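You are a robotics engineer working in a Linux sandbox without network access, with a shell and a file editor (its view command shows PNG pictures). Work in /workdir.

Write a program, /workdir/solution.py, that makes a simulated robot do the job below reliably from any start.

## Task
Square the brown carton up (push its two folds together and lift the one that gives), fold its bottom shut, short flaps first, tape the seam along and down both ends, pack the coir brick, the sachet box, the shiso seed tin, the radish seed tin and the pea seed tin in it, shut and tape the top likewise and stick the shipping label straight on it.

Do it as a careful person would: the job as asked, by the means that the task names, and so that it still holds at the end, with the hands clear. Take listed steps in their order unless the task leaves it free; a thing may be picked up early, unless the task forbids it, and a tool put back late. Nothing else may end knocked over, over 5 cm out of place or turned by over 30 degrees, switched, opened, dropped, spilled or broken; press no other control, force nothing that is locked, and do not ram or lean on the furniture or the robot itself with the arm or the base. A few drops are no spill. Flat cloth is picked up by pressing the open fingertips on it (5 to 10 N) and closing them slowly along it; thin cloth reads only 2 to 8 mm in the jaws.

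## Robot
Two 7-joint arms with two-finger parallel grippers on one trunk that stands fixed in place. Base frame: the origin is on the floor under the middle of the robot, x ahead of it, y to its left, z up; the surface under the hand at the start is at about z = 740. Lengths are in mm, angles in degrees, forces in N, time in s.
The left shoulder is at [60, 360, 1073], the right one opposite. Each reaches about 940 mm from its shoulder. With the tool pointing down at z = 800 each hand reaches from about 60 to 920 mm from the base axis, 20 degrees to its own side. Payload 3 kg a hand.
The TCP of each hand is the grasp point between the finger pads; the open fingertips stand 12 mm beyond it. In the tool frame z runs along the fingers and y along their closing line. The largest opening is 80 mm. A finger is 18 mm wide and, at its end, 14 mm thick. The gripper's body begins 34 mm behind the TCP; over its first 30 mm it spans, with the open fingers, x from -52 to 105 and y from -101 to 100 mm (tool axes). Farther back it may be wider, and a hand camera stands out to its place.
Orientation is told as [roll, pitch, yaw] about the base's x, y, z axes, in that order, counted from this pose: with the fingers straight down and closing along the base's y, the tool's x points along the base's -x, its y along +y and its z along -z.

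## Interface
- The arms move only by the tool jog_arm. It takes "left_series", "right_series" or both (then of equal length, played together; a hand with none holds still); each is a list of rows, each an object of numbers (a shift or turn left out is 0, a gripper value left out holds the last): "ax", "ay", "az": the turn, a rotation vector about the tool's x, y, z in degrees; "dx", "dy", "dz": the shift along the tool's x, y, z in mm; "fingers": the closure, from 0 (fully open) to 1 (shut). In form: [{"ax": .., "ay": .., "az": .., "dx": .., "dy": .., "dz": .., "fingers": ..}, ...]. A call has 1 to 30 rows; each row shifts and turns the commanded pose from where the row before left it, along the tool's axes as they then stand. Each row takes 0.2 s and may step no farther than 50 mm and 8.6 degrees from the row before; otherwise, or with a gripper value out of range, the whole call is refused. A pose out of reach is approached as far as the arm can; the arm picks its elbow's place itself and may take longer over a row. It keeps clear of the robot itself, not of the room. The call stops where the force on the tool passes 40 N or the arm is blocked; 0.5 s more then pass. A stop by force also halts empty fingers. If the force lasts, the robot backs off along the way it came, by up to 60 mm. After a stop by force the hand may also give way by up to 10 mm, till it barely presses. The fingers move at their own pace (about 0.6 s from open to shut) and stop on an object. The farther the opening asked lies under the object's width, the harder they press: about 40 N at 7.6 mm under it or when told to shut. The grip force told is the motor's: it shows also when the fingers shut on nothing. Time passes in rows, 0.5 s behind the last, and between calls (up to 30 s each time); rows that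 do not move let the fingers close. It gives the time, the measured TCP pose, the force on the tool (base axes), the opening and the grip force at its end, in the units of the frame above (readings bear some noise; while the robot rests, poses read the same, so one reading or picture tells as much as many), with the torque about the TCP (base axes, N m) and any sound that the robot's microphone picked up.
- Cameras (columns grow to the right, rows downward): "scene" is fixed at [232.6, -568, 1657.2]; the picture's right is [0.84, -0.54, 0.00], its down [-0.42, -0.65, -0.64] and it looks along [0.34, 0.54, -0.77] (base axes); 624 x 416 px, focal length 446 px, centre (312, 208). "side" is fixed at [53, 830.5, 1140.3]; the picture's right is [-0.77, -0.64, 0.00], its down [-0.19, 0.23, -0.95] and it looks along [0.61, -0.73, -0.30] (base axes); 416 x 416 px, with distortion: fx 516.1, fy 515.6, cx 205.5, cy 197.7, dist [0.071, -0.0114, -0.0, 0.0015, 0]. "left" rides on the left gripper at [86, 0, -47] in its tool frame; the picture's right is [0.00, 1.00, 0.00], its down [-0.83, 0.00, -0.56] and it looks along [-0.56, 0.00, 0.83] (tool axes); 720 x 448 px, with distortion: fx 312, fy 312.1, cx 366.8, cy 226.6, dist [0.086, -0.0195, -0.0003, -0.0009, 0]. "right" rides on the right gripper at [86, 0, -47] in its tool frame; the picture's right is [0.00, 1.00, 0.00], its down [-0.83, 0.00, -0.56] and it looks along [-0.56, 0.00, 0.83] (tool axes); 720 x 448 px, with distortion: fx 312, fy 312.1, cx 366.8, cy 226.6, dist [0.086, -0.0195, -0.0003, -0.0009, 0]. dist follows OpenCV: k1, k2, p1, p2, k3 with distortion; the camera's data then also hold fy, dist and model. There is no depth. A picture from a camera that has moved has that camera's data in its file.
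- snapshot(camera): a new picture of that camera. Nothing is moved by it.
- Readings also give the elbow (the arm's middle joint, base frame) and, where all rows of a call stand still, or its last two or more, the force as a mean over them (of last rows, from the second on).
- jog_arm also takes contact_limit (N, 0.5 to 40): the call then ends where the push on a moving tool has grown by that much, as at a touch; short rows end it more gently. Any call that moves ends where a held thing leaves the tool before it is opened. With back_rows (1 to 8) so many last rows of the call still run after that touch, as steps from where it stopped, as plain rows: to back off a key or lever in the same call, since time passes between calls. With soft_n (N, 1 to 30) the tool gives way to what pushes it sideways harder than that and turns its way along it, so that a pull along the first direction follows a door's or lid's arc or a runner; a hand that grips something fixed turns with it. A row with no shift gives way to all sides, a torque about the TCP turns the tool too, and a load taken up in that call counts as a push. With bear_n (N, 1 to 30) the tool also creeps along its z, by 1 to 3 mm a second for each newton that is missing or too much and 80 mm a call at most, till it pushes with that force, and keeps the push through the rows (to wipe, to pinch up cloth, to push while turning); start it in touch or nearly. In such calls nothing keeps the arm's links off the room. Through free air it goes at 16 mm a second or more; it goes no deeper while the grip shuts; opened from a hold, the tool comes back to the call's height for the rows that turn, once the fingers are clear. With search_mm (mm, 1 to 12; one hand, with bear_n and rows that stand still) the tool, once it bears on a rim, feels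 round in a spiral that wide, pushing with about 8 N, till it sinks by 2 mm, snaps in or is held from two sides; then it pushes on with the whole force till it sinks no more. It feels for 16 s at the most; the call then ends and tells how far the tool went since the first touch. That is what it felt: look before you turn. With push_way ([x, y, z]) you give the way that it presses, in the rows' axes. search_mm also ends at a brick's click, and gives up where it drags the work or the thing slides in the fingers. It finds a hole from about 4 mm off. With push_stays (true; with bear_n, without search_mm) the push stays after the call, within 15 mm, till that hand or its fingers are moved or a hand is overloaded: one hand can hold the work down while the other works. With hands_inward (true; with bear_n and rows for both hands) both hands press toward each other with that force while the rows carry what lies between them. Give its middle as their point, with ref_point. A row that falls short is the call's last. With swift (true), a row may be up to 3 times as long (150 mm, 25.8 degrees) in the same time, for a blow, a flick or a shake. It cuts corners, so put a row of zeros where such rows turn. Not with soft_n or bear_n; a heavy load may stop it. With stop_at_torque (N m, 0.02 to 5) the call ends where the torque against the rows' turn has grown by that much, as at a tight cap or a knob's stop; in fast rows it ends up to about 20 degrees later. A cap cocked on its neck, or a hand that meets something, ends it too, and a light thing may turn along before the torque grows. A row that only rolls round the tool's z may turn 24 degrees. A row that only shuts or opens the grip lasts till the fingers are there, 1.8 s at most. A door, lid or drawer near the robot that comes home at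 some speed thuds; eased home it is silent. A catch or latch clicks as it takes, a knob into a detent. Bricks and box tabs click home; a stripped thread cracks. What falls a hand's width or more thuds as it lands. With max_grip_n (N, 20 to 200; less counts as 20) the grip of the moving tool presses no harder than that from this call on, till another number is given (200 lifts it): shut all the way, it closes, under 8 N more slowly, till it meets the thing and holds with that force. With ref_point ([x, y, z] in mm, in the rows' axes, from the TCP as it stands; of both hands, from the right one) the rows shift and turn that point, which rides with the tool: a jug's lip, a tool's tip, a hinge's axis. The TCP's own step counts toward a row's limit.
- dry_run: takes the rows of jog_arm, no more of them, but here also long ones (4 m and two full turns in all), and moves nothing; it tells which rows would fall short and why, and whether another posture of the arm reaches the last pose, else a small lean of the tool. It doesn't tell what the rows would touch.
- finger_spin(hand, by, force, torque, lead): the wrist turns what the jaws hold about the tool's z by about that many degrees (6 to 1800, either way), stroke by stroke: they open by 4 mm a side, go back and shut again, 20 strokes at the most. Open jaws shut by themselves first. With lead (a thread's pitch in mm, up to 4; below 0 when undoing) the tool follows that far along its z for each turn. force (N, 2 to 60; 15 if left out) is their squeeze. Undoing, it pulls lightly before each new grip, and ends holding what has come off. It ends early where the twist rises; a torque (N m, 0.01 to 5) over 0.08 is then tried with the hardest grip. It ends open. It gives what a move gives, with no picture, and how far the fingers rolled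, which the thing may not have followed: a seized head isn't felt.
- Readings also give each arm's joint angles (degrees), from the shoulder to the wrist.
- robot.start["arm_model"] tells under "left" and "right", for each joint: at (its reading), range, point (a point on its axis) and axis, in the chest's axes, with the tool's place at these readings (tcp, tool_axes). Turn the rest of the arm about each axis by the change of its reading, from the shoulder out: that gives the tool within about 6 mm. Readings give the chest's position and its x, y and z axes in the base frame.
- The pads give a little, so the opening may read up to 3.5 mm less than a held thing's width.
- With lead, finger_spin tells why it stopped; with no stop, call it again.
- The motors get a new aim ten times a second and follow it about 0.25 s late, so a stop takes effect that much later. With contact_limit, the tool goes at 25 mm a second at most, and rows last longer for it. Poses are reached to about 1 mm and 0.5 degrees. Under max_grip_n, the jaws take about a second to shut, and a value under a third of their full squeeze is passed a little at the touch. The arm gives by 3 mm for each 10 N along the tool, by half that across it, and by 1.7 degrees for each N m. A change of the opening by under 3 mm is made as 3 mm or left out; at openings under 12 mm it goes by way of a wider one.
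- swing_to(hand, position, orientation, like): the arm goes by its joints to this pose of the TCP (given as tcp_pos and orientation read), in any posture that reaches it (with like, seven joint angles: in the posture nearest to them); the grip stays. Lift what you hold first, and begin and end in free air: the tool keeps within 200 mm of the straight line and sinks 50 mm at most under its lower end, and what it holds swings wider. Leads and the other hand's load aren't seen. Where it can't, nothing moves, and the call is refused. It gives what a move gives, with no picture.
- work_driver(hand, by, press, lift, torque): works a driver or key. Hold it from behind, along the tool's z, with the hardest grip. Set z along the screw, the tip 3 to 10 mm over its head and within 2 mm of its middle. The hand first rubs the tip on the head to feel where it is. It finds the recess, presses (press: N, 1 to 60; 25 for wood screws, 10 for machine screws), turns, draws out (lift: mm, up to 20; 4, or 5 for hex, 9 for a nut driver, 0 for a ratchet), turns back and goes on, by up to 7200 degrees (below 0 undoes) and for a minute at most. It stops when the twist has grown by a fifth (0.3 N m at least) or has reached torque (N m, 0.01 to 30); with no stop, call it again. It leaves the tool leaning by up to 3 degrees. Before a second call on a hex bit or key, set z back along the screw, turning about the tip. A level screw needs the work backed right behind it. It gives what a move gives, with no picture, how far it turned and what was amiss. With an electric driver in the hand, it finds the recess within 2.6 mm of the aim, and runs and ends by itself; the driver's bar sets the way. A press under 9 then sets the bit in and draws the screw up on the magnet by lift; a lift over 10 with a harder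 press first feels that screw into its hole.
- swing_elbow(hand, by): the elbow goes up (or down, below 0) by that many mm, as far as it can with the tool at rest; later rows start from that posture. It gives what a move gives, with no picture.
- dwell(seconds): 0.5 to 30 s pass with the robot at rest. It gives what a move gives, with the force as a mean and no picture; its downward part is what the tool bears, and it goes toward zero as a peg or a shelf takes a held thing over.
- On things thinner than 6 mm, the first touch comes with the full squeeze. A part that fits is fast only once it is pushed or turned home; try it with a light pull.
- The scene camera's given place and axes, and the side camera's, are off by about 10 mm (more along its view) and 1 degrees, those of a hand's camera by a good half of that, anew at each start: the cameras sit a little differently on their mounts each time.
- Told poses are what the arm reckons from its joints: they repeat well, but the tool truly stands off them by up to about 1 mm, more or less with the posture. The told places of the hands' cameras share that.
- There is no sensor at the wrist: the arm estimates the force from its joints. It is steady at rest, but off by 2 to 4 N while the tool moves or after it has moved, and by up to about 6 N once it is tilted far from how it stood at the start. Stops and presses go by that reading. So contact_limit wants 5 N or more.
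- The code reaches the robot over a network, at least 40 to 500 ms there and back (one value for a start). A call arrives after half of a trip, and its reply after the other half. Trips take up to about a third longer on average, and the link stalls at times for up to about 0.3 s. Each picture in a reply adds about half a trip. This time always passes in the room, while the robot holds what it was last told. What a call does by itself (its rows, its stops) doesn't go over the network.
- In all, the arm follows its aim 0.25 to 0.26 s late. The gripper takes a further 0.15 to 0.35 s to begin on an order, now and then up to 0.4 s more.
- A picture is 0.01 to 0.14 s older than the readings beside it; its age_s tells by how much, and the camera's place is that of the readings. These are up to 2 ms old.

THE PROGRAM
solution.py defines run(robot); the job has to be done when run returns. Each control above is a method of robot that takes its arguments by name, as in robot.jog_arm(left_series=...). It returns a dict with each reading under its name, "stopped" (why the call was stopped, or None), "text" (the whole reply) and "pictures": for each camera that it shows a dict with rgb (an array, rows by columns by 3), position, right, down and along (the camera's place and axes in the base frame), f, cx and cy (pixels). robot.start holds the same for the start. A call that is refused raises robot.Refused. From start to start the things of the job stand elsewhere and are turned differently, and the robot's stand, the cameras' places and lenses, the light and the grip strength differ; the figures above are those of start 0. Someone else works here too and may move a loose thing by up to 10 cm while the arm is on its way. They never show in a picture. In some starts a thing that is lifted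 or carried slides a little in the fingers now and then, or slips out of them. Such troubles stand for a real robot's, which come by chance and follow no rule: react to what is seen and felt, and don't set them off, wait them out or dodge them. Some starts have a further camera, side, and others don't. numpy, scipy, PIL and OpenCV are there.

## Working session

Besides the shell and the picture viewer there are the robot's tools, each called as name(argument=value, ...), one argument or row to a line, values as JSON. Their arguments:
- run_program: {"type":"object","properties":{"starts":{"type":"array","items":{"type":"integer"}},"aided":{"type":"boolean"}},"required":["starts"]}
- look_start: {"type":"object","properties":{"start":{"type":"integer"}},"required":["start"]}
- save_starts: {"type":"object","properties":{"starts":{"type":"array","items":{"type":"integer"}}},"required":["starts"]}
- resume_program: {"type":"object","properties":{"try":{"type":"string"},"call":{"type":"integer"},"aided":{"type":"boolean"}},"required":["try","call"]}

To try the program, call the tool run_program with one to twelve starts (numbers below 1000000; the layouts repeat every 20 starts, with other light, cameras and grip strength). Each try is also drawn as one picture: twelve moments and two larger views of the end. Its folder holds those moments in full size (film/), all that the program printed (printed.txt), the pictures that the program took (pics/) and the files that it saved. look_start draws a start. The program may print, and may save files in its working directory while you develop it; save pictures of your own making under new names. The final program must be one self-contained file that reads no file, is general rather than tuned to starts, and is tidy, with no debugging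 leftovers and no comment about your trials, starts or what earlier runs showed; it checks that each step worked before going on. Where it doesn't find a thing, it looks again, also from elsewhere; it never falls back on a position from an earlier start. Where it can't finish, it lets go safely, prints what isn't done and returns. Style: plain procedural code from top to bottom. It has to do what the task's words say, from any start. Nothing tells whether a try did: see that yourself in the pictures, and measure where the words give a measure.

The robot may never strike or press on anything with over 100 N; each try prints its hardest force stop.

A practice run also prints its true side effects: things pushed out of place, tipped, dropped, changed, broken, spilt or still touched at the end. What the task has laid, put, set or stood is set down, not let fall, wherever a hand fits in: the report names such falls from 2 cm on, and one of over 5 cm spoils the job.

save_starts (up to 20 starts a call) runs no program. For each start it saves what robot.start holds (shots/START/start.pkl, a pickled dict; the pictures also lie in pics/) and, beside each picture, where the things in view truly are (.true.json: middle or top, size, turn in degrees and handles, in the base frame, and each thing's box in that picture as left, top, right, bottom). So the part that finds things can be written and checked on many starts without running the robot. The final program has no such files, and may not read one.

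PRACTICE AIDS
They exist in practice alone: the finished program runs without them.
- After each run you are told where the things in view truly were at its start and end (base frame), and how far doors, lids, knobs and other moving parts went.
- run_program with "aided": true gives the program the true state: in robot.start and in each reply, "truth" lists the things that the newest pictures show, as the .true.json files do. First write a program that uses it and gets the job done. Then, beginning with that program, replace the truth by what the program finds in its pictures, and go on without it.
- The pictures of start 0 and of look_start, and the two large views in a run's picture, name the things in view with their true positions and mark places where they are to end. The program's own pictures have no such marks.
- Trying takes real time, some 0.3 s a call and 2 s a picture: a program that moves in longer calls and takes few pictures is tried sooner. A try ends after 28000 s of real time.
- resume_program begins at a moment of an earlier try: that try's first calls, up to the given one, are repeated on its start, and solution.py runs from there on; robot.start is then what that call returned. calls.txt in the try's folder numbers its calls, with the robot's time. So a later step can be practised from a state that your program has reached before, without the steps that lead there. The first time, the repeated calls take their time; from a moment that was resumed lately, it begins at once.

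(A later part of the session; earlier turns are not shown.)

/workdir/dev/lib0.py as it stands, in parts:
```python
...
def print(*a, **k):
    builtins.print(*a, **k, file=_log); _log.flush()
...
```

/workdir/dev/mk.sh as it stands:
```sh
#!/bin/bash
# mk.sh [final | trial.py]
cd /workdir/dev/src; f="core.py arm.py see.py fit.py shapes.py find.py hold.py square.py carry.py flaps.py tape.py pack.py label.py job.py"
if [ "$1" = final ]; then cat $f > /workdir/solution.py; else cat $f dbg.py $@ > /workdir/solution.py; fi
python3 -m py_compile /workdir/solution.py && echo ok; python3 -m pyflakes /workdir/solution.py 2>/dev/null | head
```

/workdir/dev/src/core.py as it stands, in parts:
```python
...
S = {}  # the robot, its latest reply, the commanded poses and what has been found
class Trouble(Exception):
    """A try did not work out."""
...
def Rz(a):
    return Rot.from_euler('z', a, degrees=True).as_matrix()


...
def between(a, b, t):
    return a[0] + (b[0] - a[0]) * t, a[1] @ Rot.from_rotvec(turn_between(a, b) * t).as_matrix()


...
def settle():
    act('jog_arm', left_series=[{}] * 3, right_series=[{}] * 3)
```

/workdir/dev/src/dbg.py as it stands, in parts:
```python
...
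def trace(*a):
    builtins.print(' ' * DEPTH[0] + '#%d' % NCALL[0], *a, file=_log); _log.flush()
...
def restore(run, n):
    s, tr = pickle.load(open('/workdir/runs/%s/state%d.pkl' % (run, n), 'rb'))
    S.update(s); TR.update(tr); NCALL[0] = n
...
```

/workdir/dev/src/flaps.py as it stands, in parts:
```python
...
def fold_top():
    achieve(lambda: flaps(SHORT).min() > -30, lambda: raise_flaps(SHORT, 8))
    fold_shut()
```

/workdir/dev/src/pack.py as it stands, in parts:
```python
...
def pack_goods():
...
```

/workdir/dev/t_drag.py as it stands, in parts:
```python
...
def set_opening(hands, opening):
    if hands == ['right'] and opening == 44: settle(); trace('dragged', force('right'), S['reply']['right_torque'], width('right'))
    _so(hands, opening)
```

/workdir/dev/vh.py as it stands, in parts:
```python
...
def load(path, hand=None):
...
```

```bash
cd /workdir/dev; grep -n "^#.* pack \|^#.* raise_flaps" ../runs/142_start711/log.txt; cat src/shapes.py | sed -n 20,84p; cat > src/t1.py <<'EOF'
def trial():
    restore(*FROM); S['seen at'] = None; S['upturned'] = {}
    _follow = follow
    def dropping(hand, way, **k):
        if S['held'][hand] == WHO and not S.get('dropped'):
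            S['dropped'] = True
            a, b = way
            end = between(a, b, 1 - BEFORE / np.linalg.norm(a[0] - b[0]))
            _follow(hand, [a, end])
            trace('DROP at', Rz(-S['heading'] - 180) @ (end[0] - S['centre']))
            set_opening([hand], 80); settle(); set_opening([hand], 0)
            raise Trouble('dropped')
        _follow(hand, way, **k)
    globals()['follow'] = dropping
    try:
        pack_goods(); fold_top()
    except Failure as f: trace('FAILED', f)
FROM, WHO, BEFORE = ("142_start711", 0), 'coir brick', 60
EOF
```

```text
31:#152 raise_flaps slice(0, 2, None) 90 t=249
65:#460 pack coir brick t=807
69:#484 pack sachet box t=843
75:#515 pack shiso seed tin t=890
80:#546 pack radish seed tin t=934
85:#577 pack pea seed tin t=980
91:#615 raise_flaps slice(2, 4, None) 8 t=1037
95:#648 raise_flaps slice(0, 2, None) 95 t=1100


def laid(parts, x, y, heading, z=0):
    turn = Rz(heading).T
    return [part @ turn + V(x, y, z) for part in parts]


def outside(points, pose, *halves):
    """How far points lie outside a rectangle or a box round a pose."""
    return (abs((points - pose[0]) @ pose[1])[..., :len(halves)] - halves).max(-1)


def off_board(points):
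    return outside(points, lying_at(S['at']['picking board']), 95, 140)


def ground(x, y):
    """The height of what a good stands on there."""
    return TABLE if 'picking board' in S['at'] and off_board(V(x, y, 0)) > 0 else BOARD_TOP


def rigid(colour, clear, turn, *parts, height=lambda x, y: 0):
    """A thing of one colour that lies level; clear is the share of its outline that stands out, turn how far it may be turned."""
    def shape(x, y, heading):
        return laid(parts, x, y, heading, height(x, y))
    return dict(shape=shape, parts=parts, colour=colour, clear=clear, turn=turn, spread=V(20, 20, 10))


def tube_shape(x, y, heading, lean):
    """The opened carton, lying on an end wall with its long walls leaning. x and y are those of its middle at height 900."""
    parts = [block((-50.5, 50.5), (-78.5, 78.5), (0, 226)), block((-126.5, 126.5), (-78.5, 78.5), (4, 222)),
             block((-123, 123), (-73, 73), (0, 226))]
    slant = np.array([(1, 0, 0), (0, 1, 0), (0, sind(lean), cosd(lean))])
    return laid([part @ slant + V(0, (TABLE - 900) * slant[2, 1] / slant[2, 2], TABLE) for part in parts], x, y, heading)


def standing(top):
    """The standing carton, its end walls skewed by shear, with the angles of the two long flaps and the two short ones on top."""
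    def shape(x, y, heading, shear, *flaps):
        parts = [block((-112, 112), (-78, 78), (TABLE - 0.5, top))]
        for angle, turn, (hinge, drop, half) in zip(flaps, (90, -90, 180, 0), [(77, 1.75, 107.5)] * 2 + [(112, 5.75, 72)] * 2):
            parts.append((block((-1.75, 1.75), (-half, half), (0, 75)) @ Ry(-angle).T + V(hinge, 0, top - drop)) @ Rz(turn).T)
        return laid([part + np.outer(part[:, 1], V(sind(shear), 0, 0)) for part in parts], x, y, heading)
    return dict(shape=shape, colour='card', clear=0.9, turn=36, spread=V(20, 20, 10, 3, 15, 15, 15, 15))


LABEL = block((-50.3, 50.3), (-38.3, 38.3), (0,))
COIR_END = np.vstack([block((-25.7, 25.7), (24, 49.7), (33,)), block((-25.7, 25.7), (49.7,), (0.5,))])  # beside the paper band
TIN_BAND = drum(0, 0, (-12.3, 12.3), 26.7)  # the coloured part of a tin's side
LOOKS = {
    'flat': rigid('card', 0.85, 36, block((-50.5, 50.5), (-182, 184), (741, 747)), block((-126.5, 126.5), (-179, 35), (744, 752)),
                  block((-123.5, 123.5), (35, 181), (744, 749))),
    'tube': dict(shape=tube_shape, colour='card', clear=0.8, turn=36, spread=V(20, 20, 10, 10)),
    'bottom up': standing(TOPS['bottom up']),
    'on end': rigid('card', 0.85, 36, block((-89.5, 89.5), (-78, 78), (TABLE, 966))),
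    'upright': standing(TOPS['upright']),
    'picking board': rigid('pale', 0.75, 90, block((-95, 95), (-140, 140), (744, BOARD_TOP))),
    'coir brick': rigid('coir', 0.8, 90, COIR_END, COIR_END * V(1, -1, 1), height=ground),
    'sachet box': rigid('yellow', 0.95, 90, block((-23.8, 23.8), (-42.3, 42.3), (0, 29.5)), height=ground),
    'shiso seed tin': rigid('purple', 0.9, 0, disc(0, 0, 40, 24.2), height=ground),
    'radish seed tin': rigid('red', 0.9, 0, disc(0, 0, 40, 24.2), height=ground),
    'pea seed tin': rigid('green', 0.9, 0, disc(0, 0, 40, 24.2), height=ground),
    'tape gun': rigid('red', 0.95, 72, block((-152.5, -22.5), (-28, -7), (754.5, 783)), disc(36.4, 9.6, 794, 38)),
    'label': rigid('white', 0.95, 36, LABEL + V(0, 0, FEEDER_TOP)),
}
```

```bash
cd /workdir/dev; sed -i 's/^FROM, WHO, BEFORE = .*/FROM, WHO, BEFORE = ("142_start711", 460), "coir brick", 70/' src/t1.py; ./mk.sh t1.py
```

```text
ok
```

resume_program(
  try="142_start711",
  call=460,
  aided=true,
)

```text
start 711: the program ran to its end; ended at 1289 s after 325 calls; force stops 4, the hardest at 51 N; side effects: kit coir was dropped, not set down; coir brick was let fall 14 cm into its place; picture: runs/143_start711/film.png
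truly, at the start (base frame, mm): brown carton middle [582.0, 53.0, 742.0], turned -95.0 degrees; coir brick middle [579.0, 254.0, 763.0], turned 98.0 degrees; brown carton inside top [538.0, 57.0, 818.0], turned -95.0 degrees; sachet box middle [719.0, 265.0, 761.0], turned 91.0 degrees; shiso seed tin middle [733.0, 361.0, 766.0], turned 87.0 degrees; radish seed tin middle [641.0, 353.0, 766.0], turned 97.0 degrees; pea seed tin middle [550.0, 346.0, 766.0], turned 107.0 degrees; shipping label middle [660.0, -506.0, 815.0], turned -94.0 degrees; brown carton back wall middle [570.0, -97.0, 751.0], turned to 178.0 degrees (shut 90.0, open 0.0); brown carton right wall middle [567.0, -132.0, 744.0], turned to 2.0 degrees (shut 90.0, open 0.0); brown carton back top flap middle [658.0, -104.0, 751.0], turned to 0.0 degrees (shut 90.0, open 0.0); brown carton back bottom flap middle [481.0, -89.0, 751.0], turned to 0.0 degrees (shut 90.0, open 0.0); brown carton right top flap middle [651.0, -139.0, 744.0], turned to -0.0 degrees (shut 90.0, open 0.0); brown carton right bottom flap middle [482.0, -124.0, 744.0], turned to -0.0 degrees (shut 90.0, open 0.0); brown carton front top flap middle [671.0, 45.0, 742.0], turned to 0.0 degrees (shut 90.0, open 0.0); red tape gun middle [607.0, -323.0, 769.0], turned 13.0 degrees
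truly, at the end (base frame, mm): brown carton middle [470.0, -128.0, 792.0], turned 133.0 degrees; coir brick middle [454.0, -31.0, 764.0], turned 138.0 degrees; brown carton inside top [526.0, -76.0, 748.0], turned 133.0 degrees; sachet box middle [522.0, -117.0, 761.0], turned 134.0 degrees; shiso seed tin middle [573.0, -57.0, 766.0], turned 28.0 degrees; radish seed tin middle [480.0, -94.0, 771.0], turned 50.0 degrees; pea seed tin middle [515.0, -50.0, 775.0], turned 94.0 degrees; shipping label middle [660.0, -506.0, 815.0], turned -94.0 degrees; brown carton front top flap middle [473.0, -125.0, 881.0], turned to 6.9 degrees (shut 90.0, open 0.0); brown carton back top flap middle [584.0, -15.0, 881.0], turned to -9.9 degrees (shut 90.0, open 0.0); brown carton right top flap middle [475.0, -19.0, 845.0], turned to 80.8 degrees (shut 90.0, open 0.0); brown carton left top flap middle [574.0, -129.0, 836.0], turned to 95.0 degrees (shut 90.0, open 0.0); brown carton left wall middle [601.0, -156.0, 792.0], turned to 87.9 degrees (shut 90.0, open 0.0); red tape gun middle [605.0, -325.0, 769.0], turned 12.0 degrees; brown carton right wall middle [448.0, 8.0, 792.0], turned to 87.9 degrees (shut 90.0, open 0.0); brown carton back wall middle [579.0, -20.0, 793.0], turned to 92.1 degrees (shut 90.0, open 0.0)
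truly, parts that move: brown carton back wall turns from 90 (shut) to 0 (open) degrees: 178 at the start, 45 to 178 on the way, 92.1 at the end; brown carton right wall turns from 90 (shut) to 0 (open) degrees: 2 at the start, 2 to 135 on the way, 87.9 at the end; brown carton back top flap turns from 90 (shut) to 0 (open) degrees: 0 at the start, -115.9 to 8.7 on the way, -9.9 at the end; brown carton back bottom flap turns from 90 (shut) to 0 (open) degrees: 0 at the start, -88.5 to 90.3 on the way, 89.9 at the end; brown carton right top flap turns from 90 (shut) to 0 (open) degrees: -0 at the start, -127 to 138.7 on the way, 80.8 at the end; brown carton right bottom flap turns from 90 (shut) to 0 (open) degrees: -0 at the start, -0 to 148.2 on the way, 89.7 at the end; brown carton front top flap turns from 90 (shut) to 0 (open) degrees: 0 at the start, -117.1 to 32.9 on the way, 6.9 at the end; brown carton left bottom flap turns from 90 (shut) to 0 (open) degrees: 0 at the start, 0 to 149.5 on the way, 89.7 at the end
```

```bash
cd /workdir; grep -vE "found|close look|carton upright" runs/143_start711/log.txt | cut -c1-220
```

```text
#460 recover coir brick t=808
 #469 in carton False []
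 #482 stray upright [579.8 253.7 -82.2] q 0.36 true {'centre': [579.0, 254.0, 763.0], 'yaw': 98.0, 'tilt': 0} local [-214.2  212.9    0. ]
#482 pack coir brick t=833
 #508 DROP at [ 62.2 -39.8 937.7]
 #511 TROUBLE dropped [('pack', 1725), ('dropping', 2024)] L [549.6  25.6 937.7] [-0.4  1.   1.7] R [ 540.8 -277.7 1075. ] [ 1.8  2.9 -0.6]
#512 let_go t=873
#516 recover coir brick t=878
 #526 in carton True [('coir', [74.0, 22.0, 764.0], 180)]
#526 pack sachet box t=892
 #557 in carton True [('coir', [74.0, 22.0, 764.0], 180), ('sach', [-26.0, 34.0, 761.0], 6)]
#557 pack shiso seed tin t=937
 #590 in carton True [('coir', [72.0, 19.0, 764.0], 180), ('sach', [-28.0, 28.0, 761.0], 6), ('shis', [-21.0, -51.0, 766.0], 6)]
#590 pack radish seed tin t=985
 #621 in carton True [('coir', [75.0, 21.0, 764.0], 180), ('sach', [-27.0, 33.0, 761.0], 6), ('shis', [-22.0, -45.0, 766.0], 6), ('radi', [20.0, 48.0, 771.0], 83)]
#621 pack pea seed tin t=1031
 #646 ["stopped in row 13 (left hand): the force on the tool changed by as much as was asked; the commanded pose now lies on the row's line, as far along as the tool go"]
 #652 in carton True [('coir', [81.0, 22.0, 764.0], 180), ('sach', [-26.0, 33.0, 761.0], 6), ('shis', [-22.0, -47.0, 766.0], 6), ('radi', [20.0, 47.0, 771.0], 83), ('pea ', [24.0, -9.0, 775.0], 47)]
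#659 raise_flaps slice(2, 4, None) 8 t=1087
#675 fold_short_flaps t=1118
#693 low upright 0.73
#693 raise_flaps slice(0, 2, None) 95 t=1153
 #703 ['stopped in row 9 (right hand): the force on the tool passed its limit at 46 N (the readings are from after the stop); the commanded pose is now the measured one']
 #703 TROUBLE stopped in row 9 (right hand): the force on the tool passed its limit at 46 N (the readings are from after the stop); the commanded pose is now the measured one [('raise_flaps', 1204), ('work_flaps', 1185),
#704 let_go t=1173
#716 raise_flaps slice(0, 2, None) 95 t=1190
 #725 ['stopped in row 18 (right hand): the force on the tool passed its limit at 48 N (the readings are from after the stop); the commanded pose is now the measured on']
 #725 TROUBLE stopped in row 18 (right hand): the force on the tool passed its limit at 48 N (the readings are from after the stop); the commanded pose is now the measured one [('raise_flaps', 1204), ('work_flaps', 1185)
#726 let_go t=1208
#739 raise_flaps slice(0, 2, None) 95 t=1223
 #750 ['stopped in row 18 (right hand): the force on the tool passed its limit at 51 N (the readings are from after the stop); the commanded pose is now the measured on']
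 #750 TROUBLE stopped in row 18 (right hand): the force on the tool passed its limit at 51 N (the readings are from after the stop); the commanded pose is now the measured one [('raise_flaps', 1204), ('work_flaps', 1185)
#751 let_go t=1242
#762 raise_flaps slice(0, 2, None) 95 t=1256
 #773 ['stopped in row 18 (right hand): the force on the tool passed its limit at 48 N (the readings are from after the stop); the commanded pose is now the measured on']
 #773 TROUBLE stopped in row 18 (right hand): the force on the tool passed its limit at 48 N (the readings are from after the stop); the commanded pose is now the measured one [('raise_flaps', 1204), ('work_flaps', 1185)
#774 let_go t=1274
#785 FAILED stopped in row 18 (right hand): the force on the tool passed its limit at 48 N (the readings are from after the stop); the commanded pose is now the measured one
#785 END t=1289 cpu 24
```

```bash
cd /workdir; grep -E "carton upright|TROUBLE" runs/143_start711/log.txt | tail -9 | sed 's/stopped in row.*measured one//' | cut -c1-330; cd runs/143_start711; ls pics/*scene.png p069[23]*; python3 - <<'EOF'
import pickle, glob, cv2, numpy as np
ims = [pickle.load(open(f,'rb'))['rgb'] for f in sorted(glob.glob('p069[23]*'))]
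sc = [pickle.load(open(f,'rb'))['rgb'] for f in sorted(glob.glob('p07*s_*'))[:2]]
top = np.hstack(ims); bot = np.hstack([cv2.resize(s, (720, 480)) for s in sc])
cv2.imwrite('/tmp/a1.png', np.vstack([top, bot])[:, :, ::-1]); print('ok')
EOF
```

```text
#693 carton upright [556.6 -42.6 -45.2  -1.1 -64.2 -65.7  90.   88. ] true [502.0, -98.0, 792.0] 135.0/90 baT=-66 frT=-67 leT=95 riT=81
 #703 TROUBLE  [('raise_flaps', 1204), ('work_flaps', 1185), ('both', 193), ('move', 181)] L [607.7   9.3 910. ] [3.2 0.3 0.1] R [510.5 -88.4 911.4] [0.7 3.3 0.1]
#716 carton upright [549.8 -49.1 -45.8  -1.6 -10.7   8.3  90.   24. ] true [495.0, -105.0, 792.0] 134.0/90 baT=-10 frT=7 leT=95 riT=81
 #725 TROUBLE  [('raise_flaps', 1204), ('work_flaps', 1185), ('both', 193), ('move', 181)] L [601.5   0.8 912.2] [3.2 2.3 0.3] R [504.4 -96.1 911.6] [-1.8 -0.1  1.6]
#739 carton upright [542.2 -57.  -46.4  -1.8 -10.2   8.5  90.   24.2] true [487.0, -112.0, 792.0] 134.0/90 baT=-10 frT=7 leT=95 riT=81
 #750 TROUBLE  [('raise_flaps', 1204), ('work_flaps', 1185), ('both', 193), ('move', 181)] L [595.1  -5.  910.5] [1.7 1.  0.6] R [ 496.4 -100.4  912.7] [0.6 2.7 0.1]
#762 carton upright [534.6 -65.6 -46.7  -2.2 -10.    7.3  90.   23.4] true [479.0, -120.0, 792.0] 133.0/90 baT=-10 frT=7 leT=95 riT=81
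 #773 TROUBLE  [('raise_flaps', 1204), ('work_flaps', 1185), ('both', 193), ('move', 181)] L [587.6 -14.7 910.2] [5.2 1.4 1.1] R [ 488.9 -110.2  912.4] [-5.4 -1.   6.8]
#785 carton upright [525.7 -73.5 -47.3  -2.3  -9.8   6.9  90.   22.9] true [470.0, -128.0, 792.0] 133.0/90 baT=-10 frT=7 leT=95 riT=81
p0692l_find_carton.pkl
p0693r_find_carton.pkl
pics/565_scene.png
pics/762_scene.png
pics/784_scene.png
pics/809_scene.png
pics/832_scene.png
ok
```

View /tmp/a1.png

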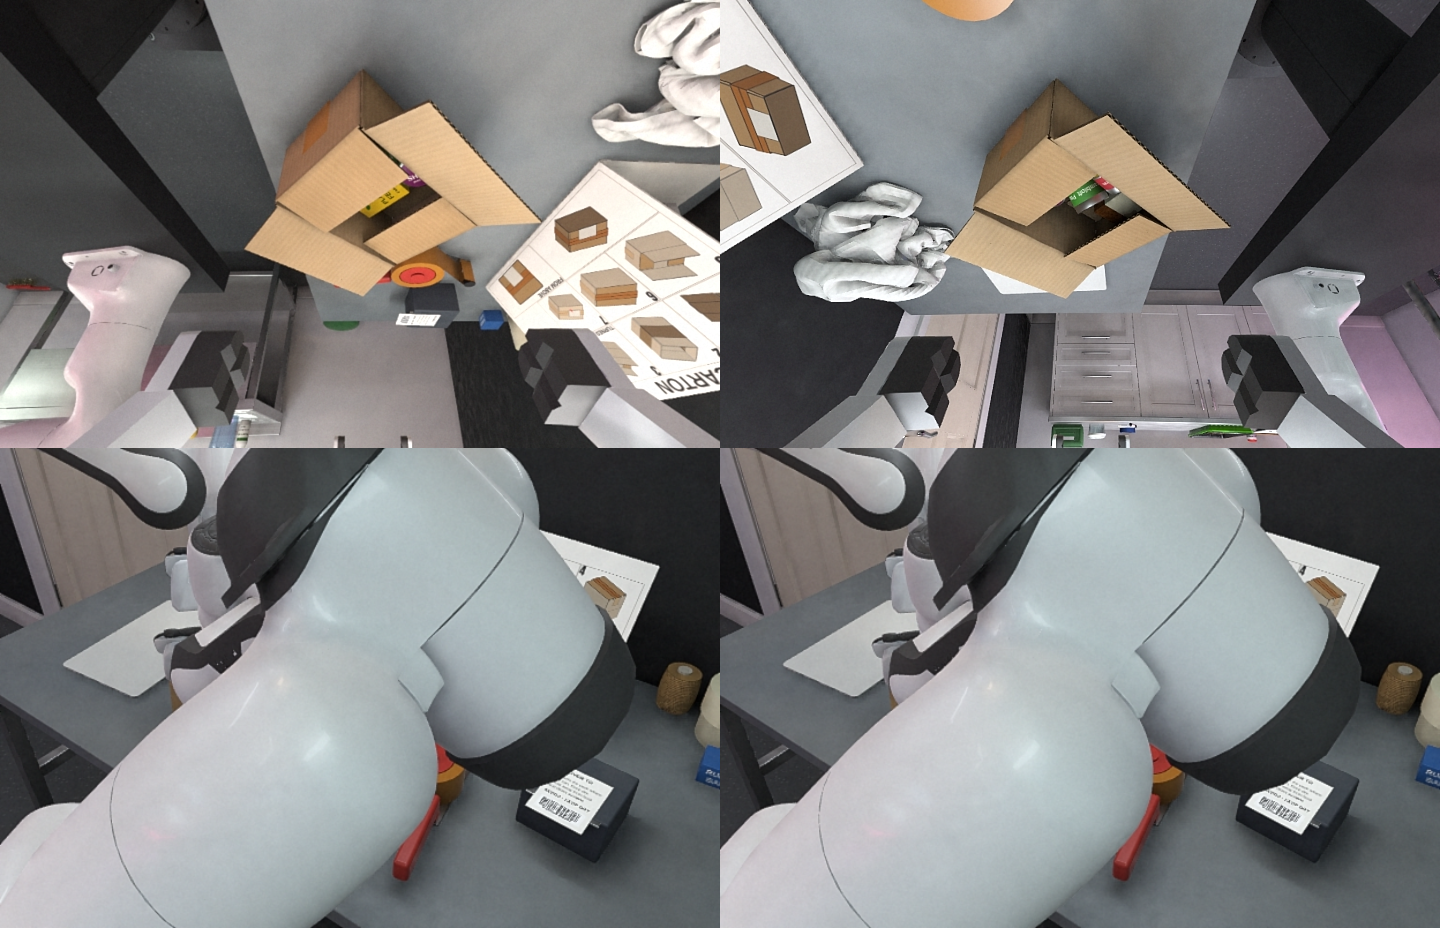

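```bash
cd /workdir/runs; awk -F'#' '{split($2,a," "); if (a[1]>=612 && a[1]<=730) print}' 140_start713/log.txt | sed 's/stopped in row.*measured one//' | cut -c1-250; grep -h "stray" 1[0-4]*/log.txt | grep -v "pack" | sed -E 's/ *#[0-9]+ stray //; s/\[[^]]*\] q [0-9.]+ true//' | cut -c1-130 | sort | uniq | awk '{print}' | tail -42
```

```text
 #614 ["stopped in row 14 (left hand): the force on the tool changed by as much as was asked; the commanded pose now lies on the row's line, as far along as the tool go"]
 #620 in carton True [('coir', [29.0, 24.0, 763.0], 6), ('sach', [-26.0, 31.0, 761.0], 7)]
#620 pack shiso seed tin t=1063
 #627 carton upright [500.3 -21.  -47.1  -0.9 -67.6 -67.2 -72.5 -73.2] true [445.0, -74.0, 792.0] 132.0/90 baT=-67 frT=-68 leT=-73 riT=-71
 #633 found shiso seed tin q 0.99 [559.9 306.   -0.9] err [-0.1 -1.   0. ]
 #638 close look purple q 1.04 [-0.2 -0.5  0.7]
 #644 ['heard: thud', '']
 #644 TROUBLE  [('pack', 1709), ('follow', 877), ('go', 188), ('move', 181)] L [547.5 139.  940.7] [ 0.3 -0.2 -0.3] R [ 482.2 -252.9 1075. ] [ 2.1  1.3 -2.2]
#645 let_go t=1098
#648 recover shiso seed tin t=1102
 #655 carton upright [500.2 -20.9 -47.2  -0.9 -67.  -67.1 -72.4 -73. ] true [445.0, -74.0, 792.0] 132.0/90 baT=-67 frT=-68 leT=-73 riT=-71
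 #658 in carton False [('coir', [26.0, 23.0, 763.0], 6), ('sach', [-29.0, 31.0, 761.0], 7)]
 #673 stray upright [596.6 154.9  -3.3] q 1.96 true {'centre': [597.0, 155.0, 760.0], 'yaw': 1.0, 'tilt': 0} local [-63.6 190.1   0. ]
 #673 fetch shiso seed tin t=1136
  #673 grip (-120, -26) clear 21
  #673 grip (135, -26) clear 23
 #700 carton upright [500.2 -20.7 -47.2  -0.9 -67.2 -67.3 -72.3 -73.3] true [445.0, -74.0, 792.0] 132.0/90 baT=-67 frT=-68 leT=-73 riT=-71
 #715 stray upright [518.  284.3  32. ] q 1.80 true {'centre': [517.0, 285.0, 766.0], 'yaw': -107.0, 'tilt': 0} local [-211.8  220.3    0. ]
#715 pack shiso seed tin t=1207
 #724 carton upright [500.3 -20.9 -47.3  -1.  -66.9 -67.1 -72.2 -73. ] true [445.0, -74.0, 792.0] 132.0/90 baT=-67 frT=-68 leT=-73 riT=-71
 #730 found shiso seed tin q 0.94 [517.8 283.8  34.3] err [ 0.8 -1.2  0. ]
upright  {'centre': [504.0, 345.0, 766.0], 'yaw': 54.0, 'tilt': 0} local [-205.3  201.3    0. ]
upright  {'centre': [504.0, 345.0, 766.0], 'yaw': 54.0, 'tilt': 0} local [-205.8  200.9    0. ]
upright  {'centre': [511.0, 364.0, 761.0], 'yaw': 70.0, 'tilt': 0} local [-218.5  217.7    0. ]
upright  {'centre': [517.0, 285.0, 766.0], 'yaw': -107.0, 'tilt': 0} local [-211.8  220.3    0. ]
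upright  {'centre': [525.0, 395.0, 766.0], 'yaw': -106.0, 'tilt': 0} local [-240.9  270.2    0. ]
upright  {'centre': [546.0, 151.0, 760.0], 'yaw': -31.0, 'tilt': 0} local [-46.8 127.7   0. ]
upright  {'centre': [546.0, 374.0, 766.0], 'yaw': -148.0, 'tilt': 0} local [-201.4  324.3    0. ]
upright  {'centre': [546.0, 374.0, 766.0], 'yaw': -148.0, 'tilt': 0} local [-201.8  324.1    0. ]
upright  {'centre': [549.0, 267.0, 760.0], 'yaw': 14.0, 'tilt': 0} local [-124.5  241.2    0. ]
upright  {'centre': [553.0, 345.0, 766.0], 'yaw': 106.0, 'tilt': 0} local [-291.5  259.5    0. ]
upright  {'centre': [563.0, 313.0, 766.0], 'yaw': -140.0, 'tilt': 0} local [-208.3  233.4    0. ]
upright  {'centre': [564.0, 196.0, 757.0], 'yaw': -49.0, 'tilt': 0} local [-59.2 142.3   0. ]
upright  {'centre': [579.0, 254.0, 763.0], 'yaw': 98.0, 'tilt': 0} local [-214.2  212.9    0. ]
upright  {'centre': [586.0, 440.0, 763.0], 'yaw': 31.0, 'tilt': 0} local [-325.5  322.3    0. ]
upright  {'centre': [586.0, 498.0, 763.0], 'yaw': 5.0, 'tilt': 0} local [-319.   323.8    0. ]
upright  {'centre': [588.0, 202.0, 755.0], 'yaw': -9.0, 'tilt': 0} local [-56.5 188.    0. ]
upright  {'centre': [597.0, 155.0, 760.0], 'yaw': 1.0, 'tilt': 0} local [-63.6 190.1   0. ]
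upright  {'centre': [605.0, 322.0, 761.0], 'yaw': 38.0, 'tilt': 0} local [-166.  237.    0.]
upright  {'centre': [609.0, 406.0, 766.0], 'yaw': 39.0, 'tilt': 0} local [-257.   325.5    0. ]
upright  {'centre': [611.0, 324.0, 766.0], 'yaw': 24.0, 'tilt': 0} local [-228.3  253.2    0. ]
upright  {'centre': [614.0, 207.0, 766.0], 'yaw': -50.0, 'tilt': 0} local [-227.8  349.7    0. ]
upright  {'centre': [634.0, 499.0, 761.0], 'yaw': -175.0, 'tilt': 0} local [-325.7  400.6    0. ]
upright  {'centre': [645.0, 392.0, 766.0], 'yaw': -45.0, 'tilt': 0} local [-375.2  517.9    0. ]
upright  {'centre': [645.0, 393.0, 761.0], 'yaw': -35.0, 'tilt': 0} local [-355.6  405.7    0. ]
upright  {'centre': [645.0, 393.0, 766.0], 'yaw': -124.0, 'tilt': 0} local [-365.4  555.7    0. ]
upright  {'centre': [649.0, 357.0, 763.0], 'yaw': -168.0, 'tilt': 0} local [-213.7  313.8    0. ]
upright  {'centre': [654.0, 342.0, 766.0], 'yaw': -39.0, 'tilt': 0} local [-261.3  380.     0. ]
upright  {'centre': [655.0, 344.0, 766.0], 'yaw': -33.0, 'tilt': 0} local [-260.3  382.1    0. ]
upright  {'centre': [669.0, 1.0, 755.0], 'yaw': -126.0, 'tilt': 0} local [-36.2 252.3   0. ]
upright  {'centre': [669.0, 1.0, 755.0], 'yaw': -126.0, 'tilt': 0} local [-37.1 251.9   0. ]
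upright  {'centre': [669.0, 1.0, 755.0], 'yaw': -126.0, 'tilt': 0} local [-38.6 173.4   0. ]
upright  {'centre': [674.0, 282.0, 766.0], 'yaw': -35.0, 'tilt': 0} local [-262.7  500.2    0. ]
upright  {'centre': [694.0, 277.0, 766.0], 'yaw': -42.0, 'tilt': 0} local [-184.6  367.3    0. ]
upright  {'centre': [715.0, 303.0, 766.0], 'yaw': 91.0, 'tilt': 0} local [-155.1  351.5    0. ]
upright  {'centre': [732.0, 361.0, 766.0], 'yaw': 90.0, 'tilt': 0} local [-187.6  402.7    0. ]
upright  {'centre': [734.0, 358.0, 766.0], 'yaw': 91.0, 'tilt': 0} local [-184.1  401.3    0. ]
upturned  {'centre': [424.0, 395.0, 766.0], 'yaw': 150.0, 'tilt': 180} local [-306.5  247.6    0. ]
upturned  {'centre': [566.0, 267.0, 760.0], 'yaw': 150.0, 'tilt': 180} local [-115.6  251.5    0. ]
upturned  {'centre': [601.0, 242.0, 766.0], 'yaw': -103.0, 'tilt': 180} local [-182.1  268.7    0. ]
upturned  {'centre': [610.0, 104.0, 760.0], 'yaw': -74.0, 'tilt': 180} local [-89.1 147.1   0. ]
upturned  {'centre': [643.0, 393.0, 766.0], 'yaw': 92.0, 'tilt': 180} local [-305.3  404.3    0. ]
upturned  {'centre': [766.0, 167.0, 760.0], 'yaw': 92.0, 'tilt': 180} local [-54.5 348.5   0. ]
```

```bash
cd /workdir/dev; ./mk.sh final; python3 lint.py; wc /workdir/solution.py; diff /workdir/solution.py final_v2.py
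```

```text
ok
unused global run
{'dead ends': 2, 'chest': 1, 'bottom up': 1, 'upright': 2, 'flat': 1, 'label': 1}
undefined set()
1900 lines; longest 135 ; over 140: 0
 1900 11518 87514 /workdir/solution.py
895,916d894
< def still_holds(hand):
<     """Whether a hand holds what it took, once its fingers have come to rest. If that has left them, notes where."""
<     name = S['held'][hand]
<     if name:
<         settle()
<         if width(hand) > 10:
<             return True
<         S['at'][name][:2] = S[hand][0][:2]
<         S['astray'].add(name)
<         release(hand, 0)
<     return False
< 
< 
< def draw_back(hand):
<     away = V(0, 0, 40) if still_holds(hand) else -35 * S[hand][1][:, 2]
<     if S['held'][hand] or S[hand][0][2] < 1050:
<         with suppress(Trouble):
<             go(hand, shifted(S[hand], away), mm=12)
<         with suppress(Trouble):
<             go(hand, raised(S[hand], max(1000 - S[hand][0][2], 0)), mm=15)
< 
< 
918,919c896,902
<     """Sets down what the hands carry and draws them back."""
<     S.update({hand: pose_of(hand) for hand in HANDS})
---
>     """Sets down what the hands carry and draws them back. Notes where a thing has left the fingers."""
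>     for hand in HANDS:
>         S[hand] = pose_of(hand)
>         if S['held'][hand] and width(hand) < 10:
>             S['at'][S['held'][hand]][:2] = S[hand][0][:2]
>             S['astray'].add(S['held'][hand])
>             release(hand, 0)
924,928c907,914
<     for hand in HANDS[::-1]:
<         draw_back(hand)
<     for hand in HANDS * 2:
<         try:
<             if still_holds(hand):
---
>     for hand in [hand for hand in HANDS[::-1] if S[hand][0][2] < 1050 or S['held'][hand]]:
>         with suppress(Trouble):
>             go(hand, raised(S[hand], 40) if S['held'][hand] else shifted(S[hand], -35 * S[hand][1][:, 2]), mm=12)
>         with suppress(Trouble):
>             go(hand, raised(S[hand], max(1000 - S[hand][0][2], 0)), mm=15)
>     for hand in HANDS:
>         if S['held'][hand]:
>             with suppress(Trouble):
930,931d915
<         except Trouble:
<             draw_back(hand)
1245a1230
> TAIL = (V(-128, -18, 2), Ry(20) @ DOWN)
1275c1260
<     """Slides the gun over the table by the end of its handle. The hand stands as upright as the arm allows, to clear the label."""
---
>     """Slides the gun over the table by the end of its handle."""
1277c1262
<         return [raised(on_gun(gun, tail), up) for up in (250, 170, 0)] + [last, raised(last, 100)]
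---
>         return [raised(on_gun(gun, TAIL), up) for up in (250, 170, 0)] + [last, raised(last, 100)]
1279,1281c1264
<     nearness = np.interp(min(to[0], S['at']['tape gun'][0]), (450, 525), (1, 0))
<     tail = V(14 * nearness - 138, -18, 15), Ry(20 * nearness) @ DOWN
<     last = on_gun(to, tail)
---
>     last = on_gun(to, TAIL)
```

```bash
cd /workdir/dev; cp /workdir/solution.py final_v3.py; md5sum final_v3.py
```

```text
496bf47e219f7d8caabbcaa9c31fc96a  final_v3.py
```

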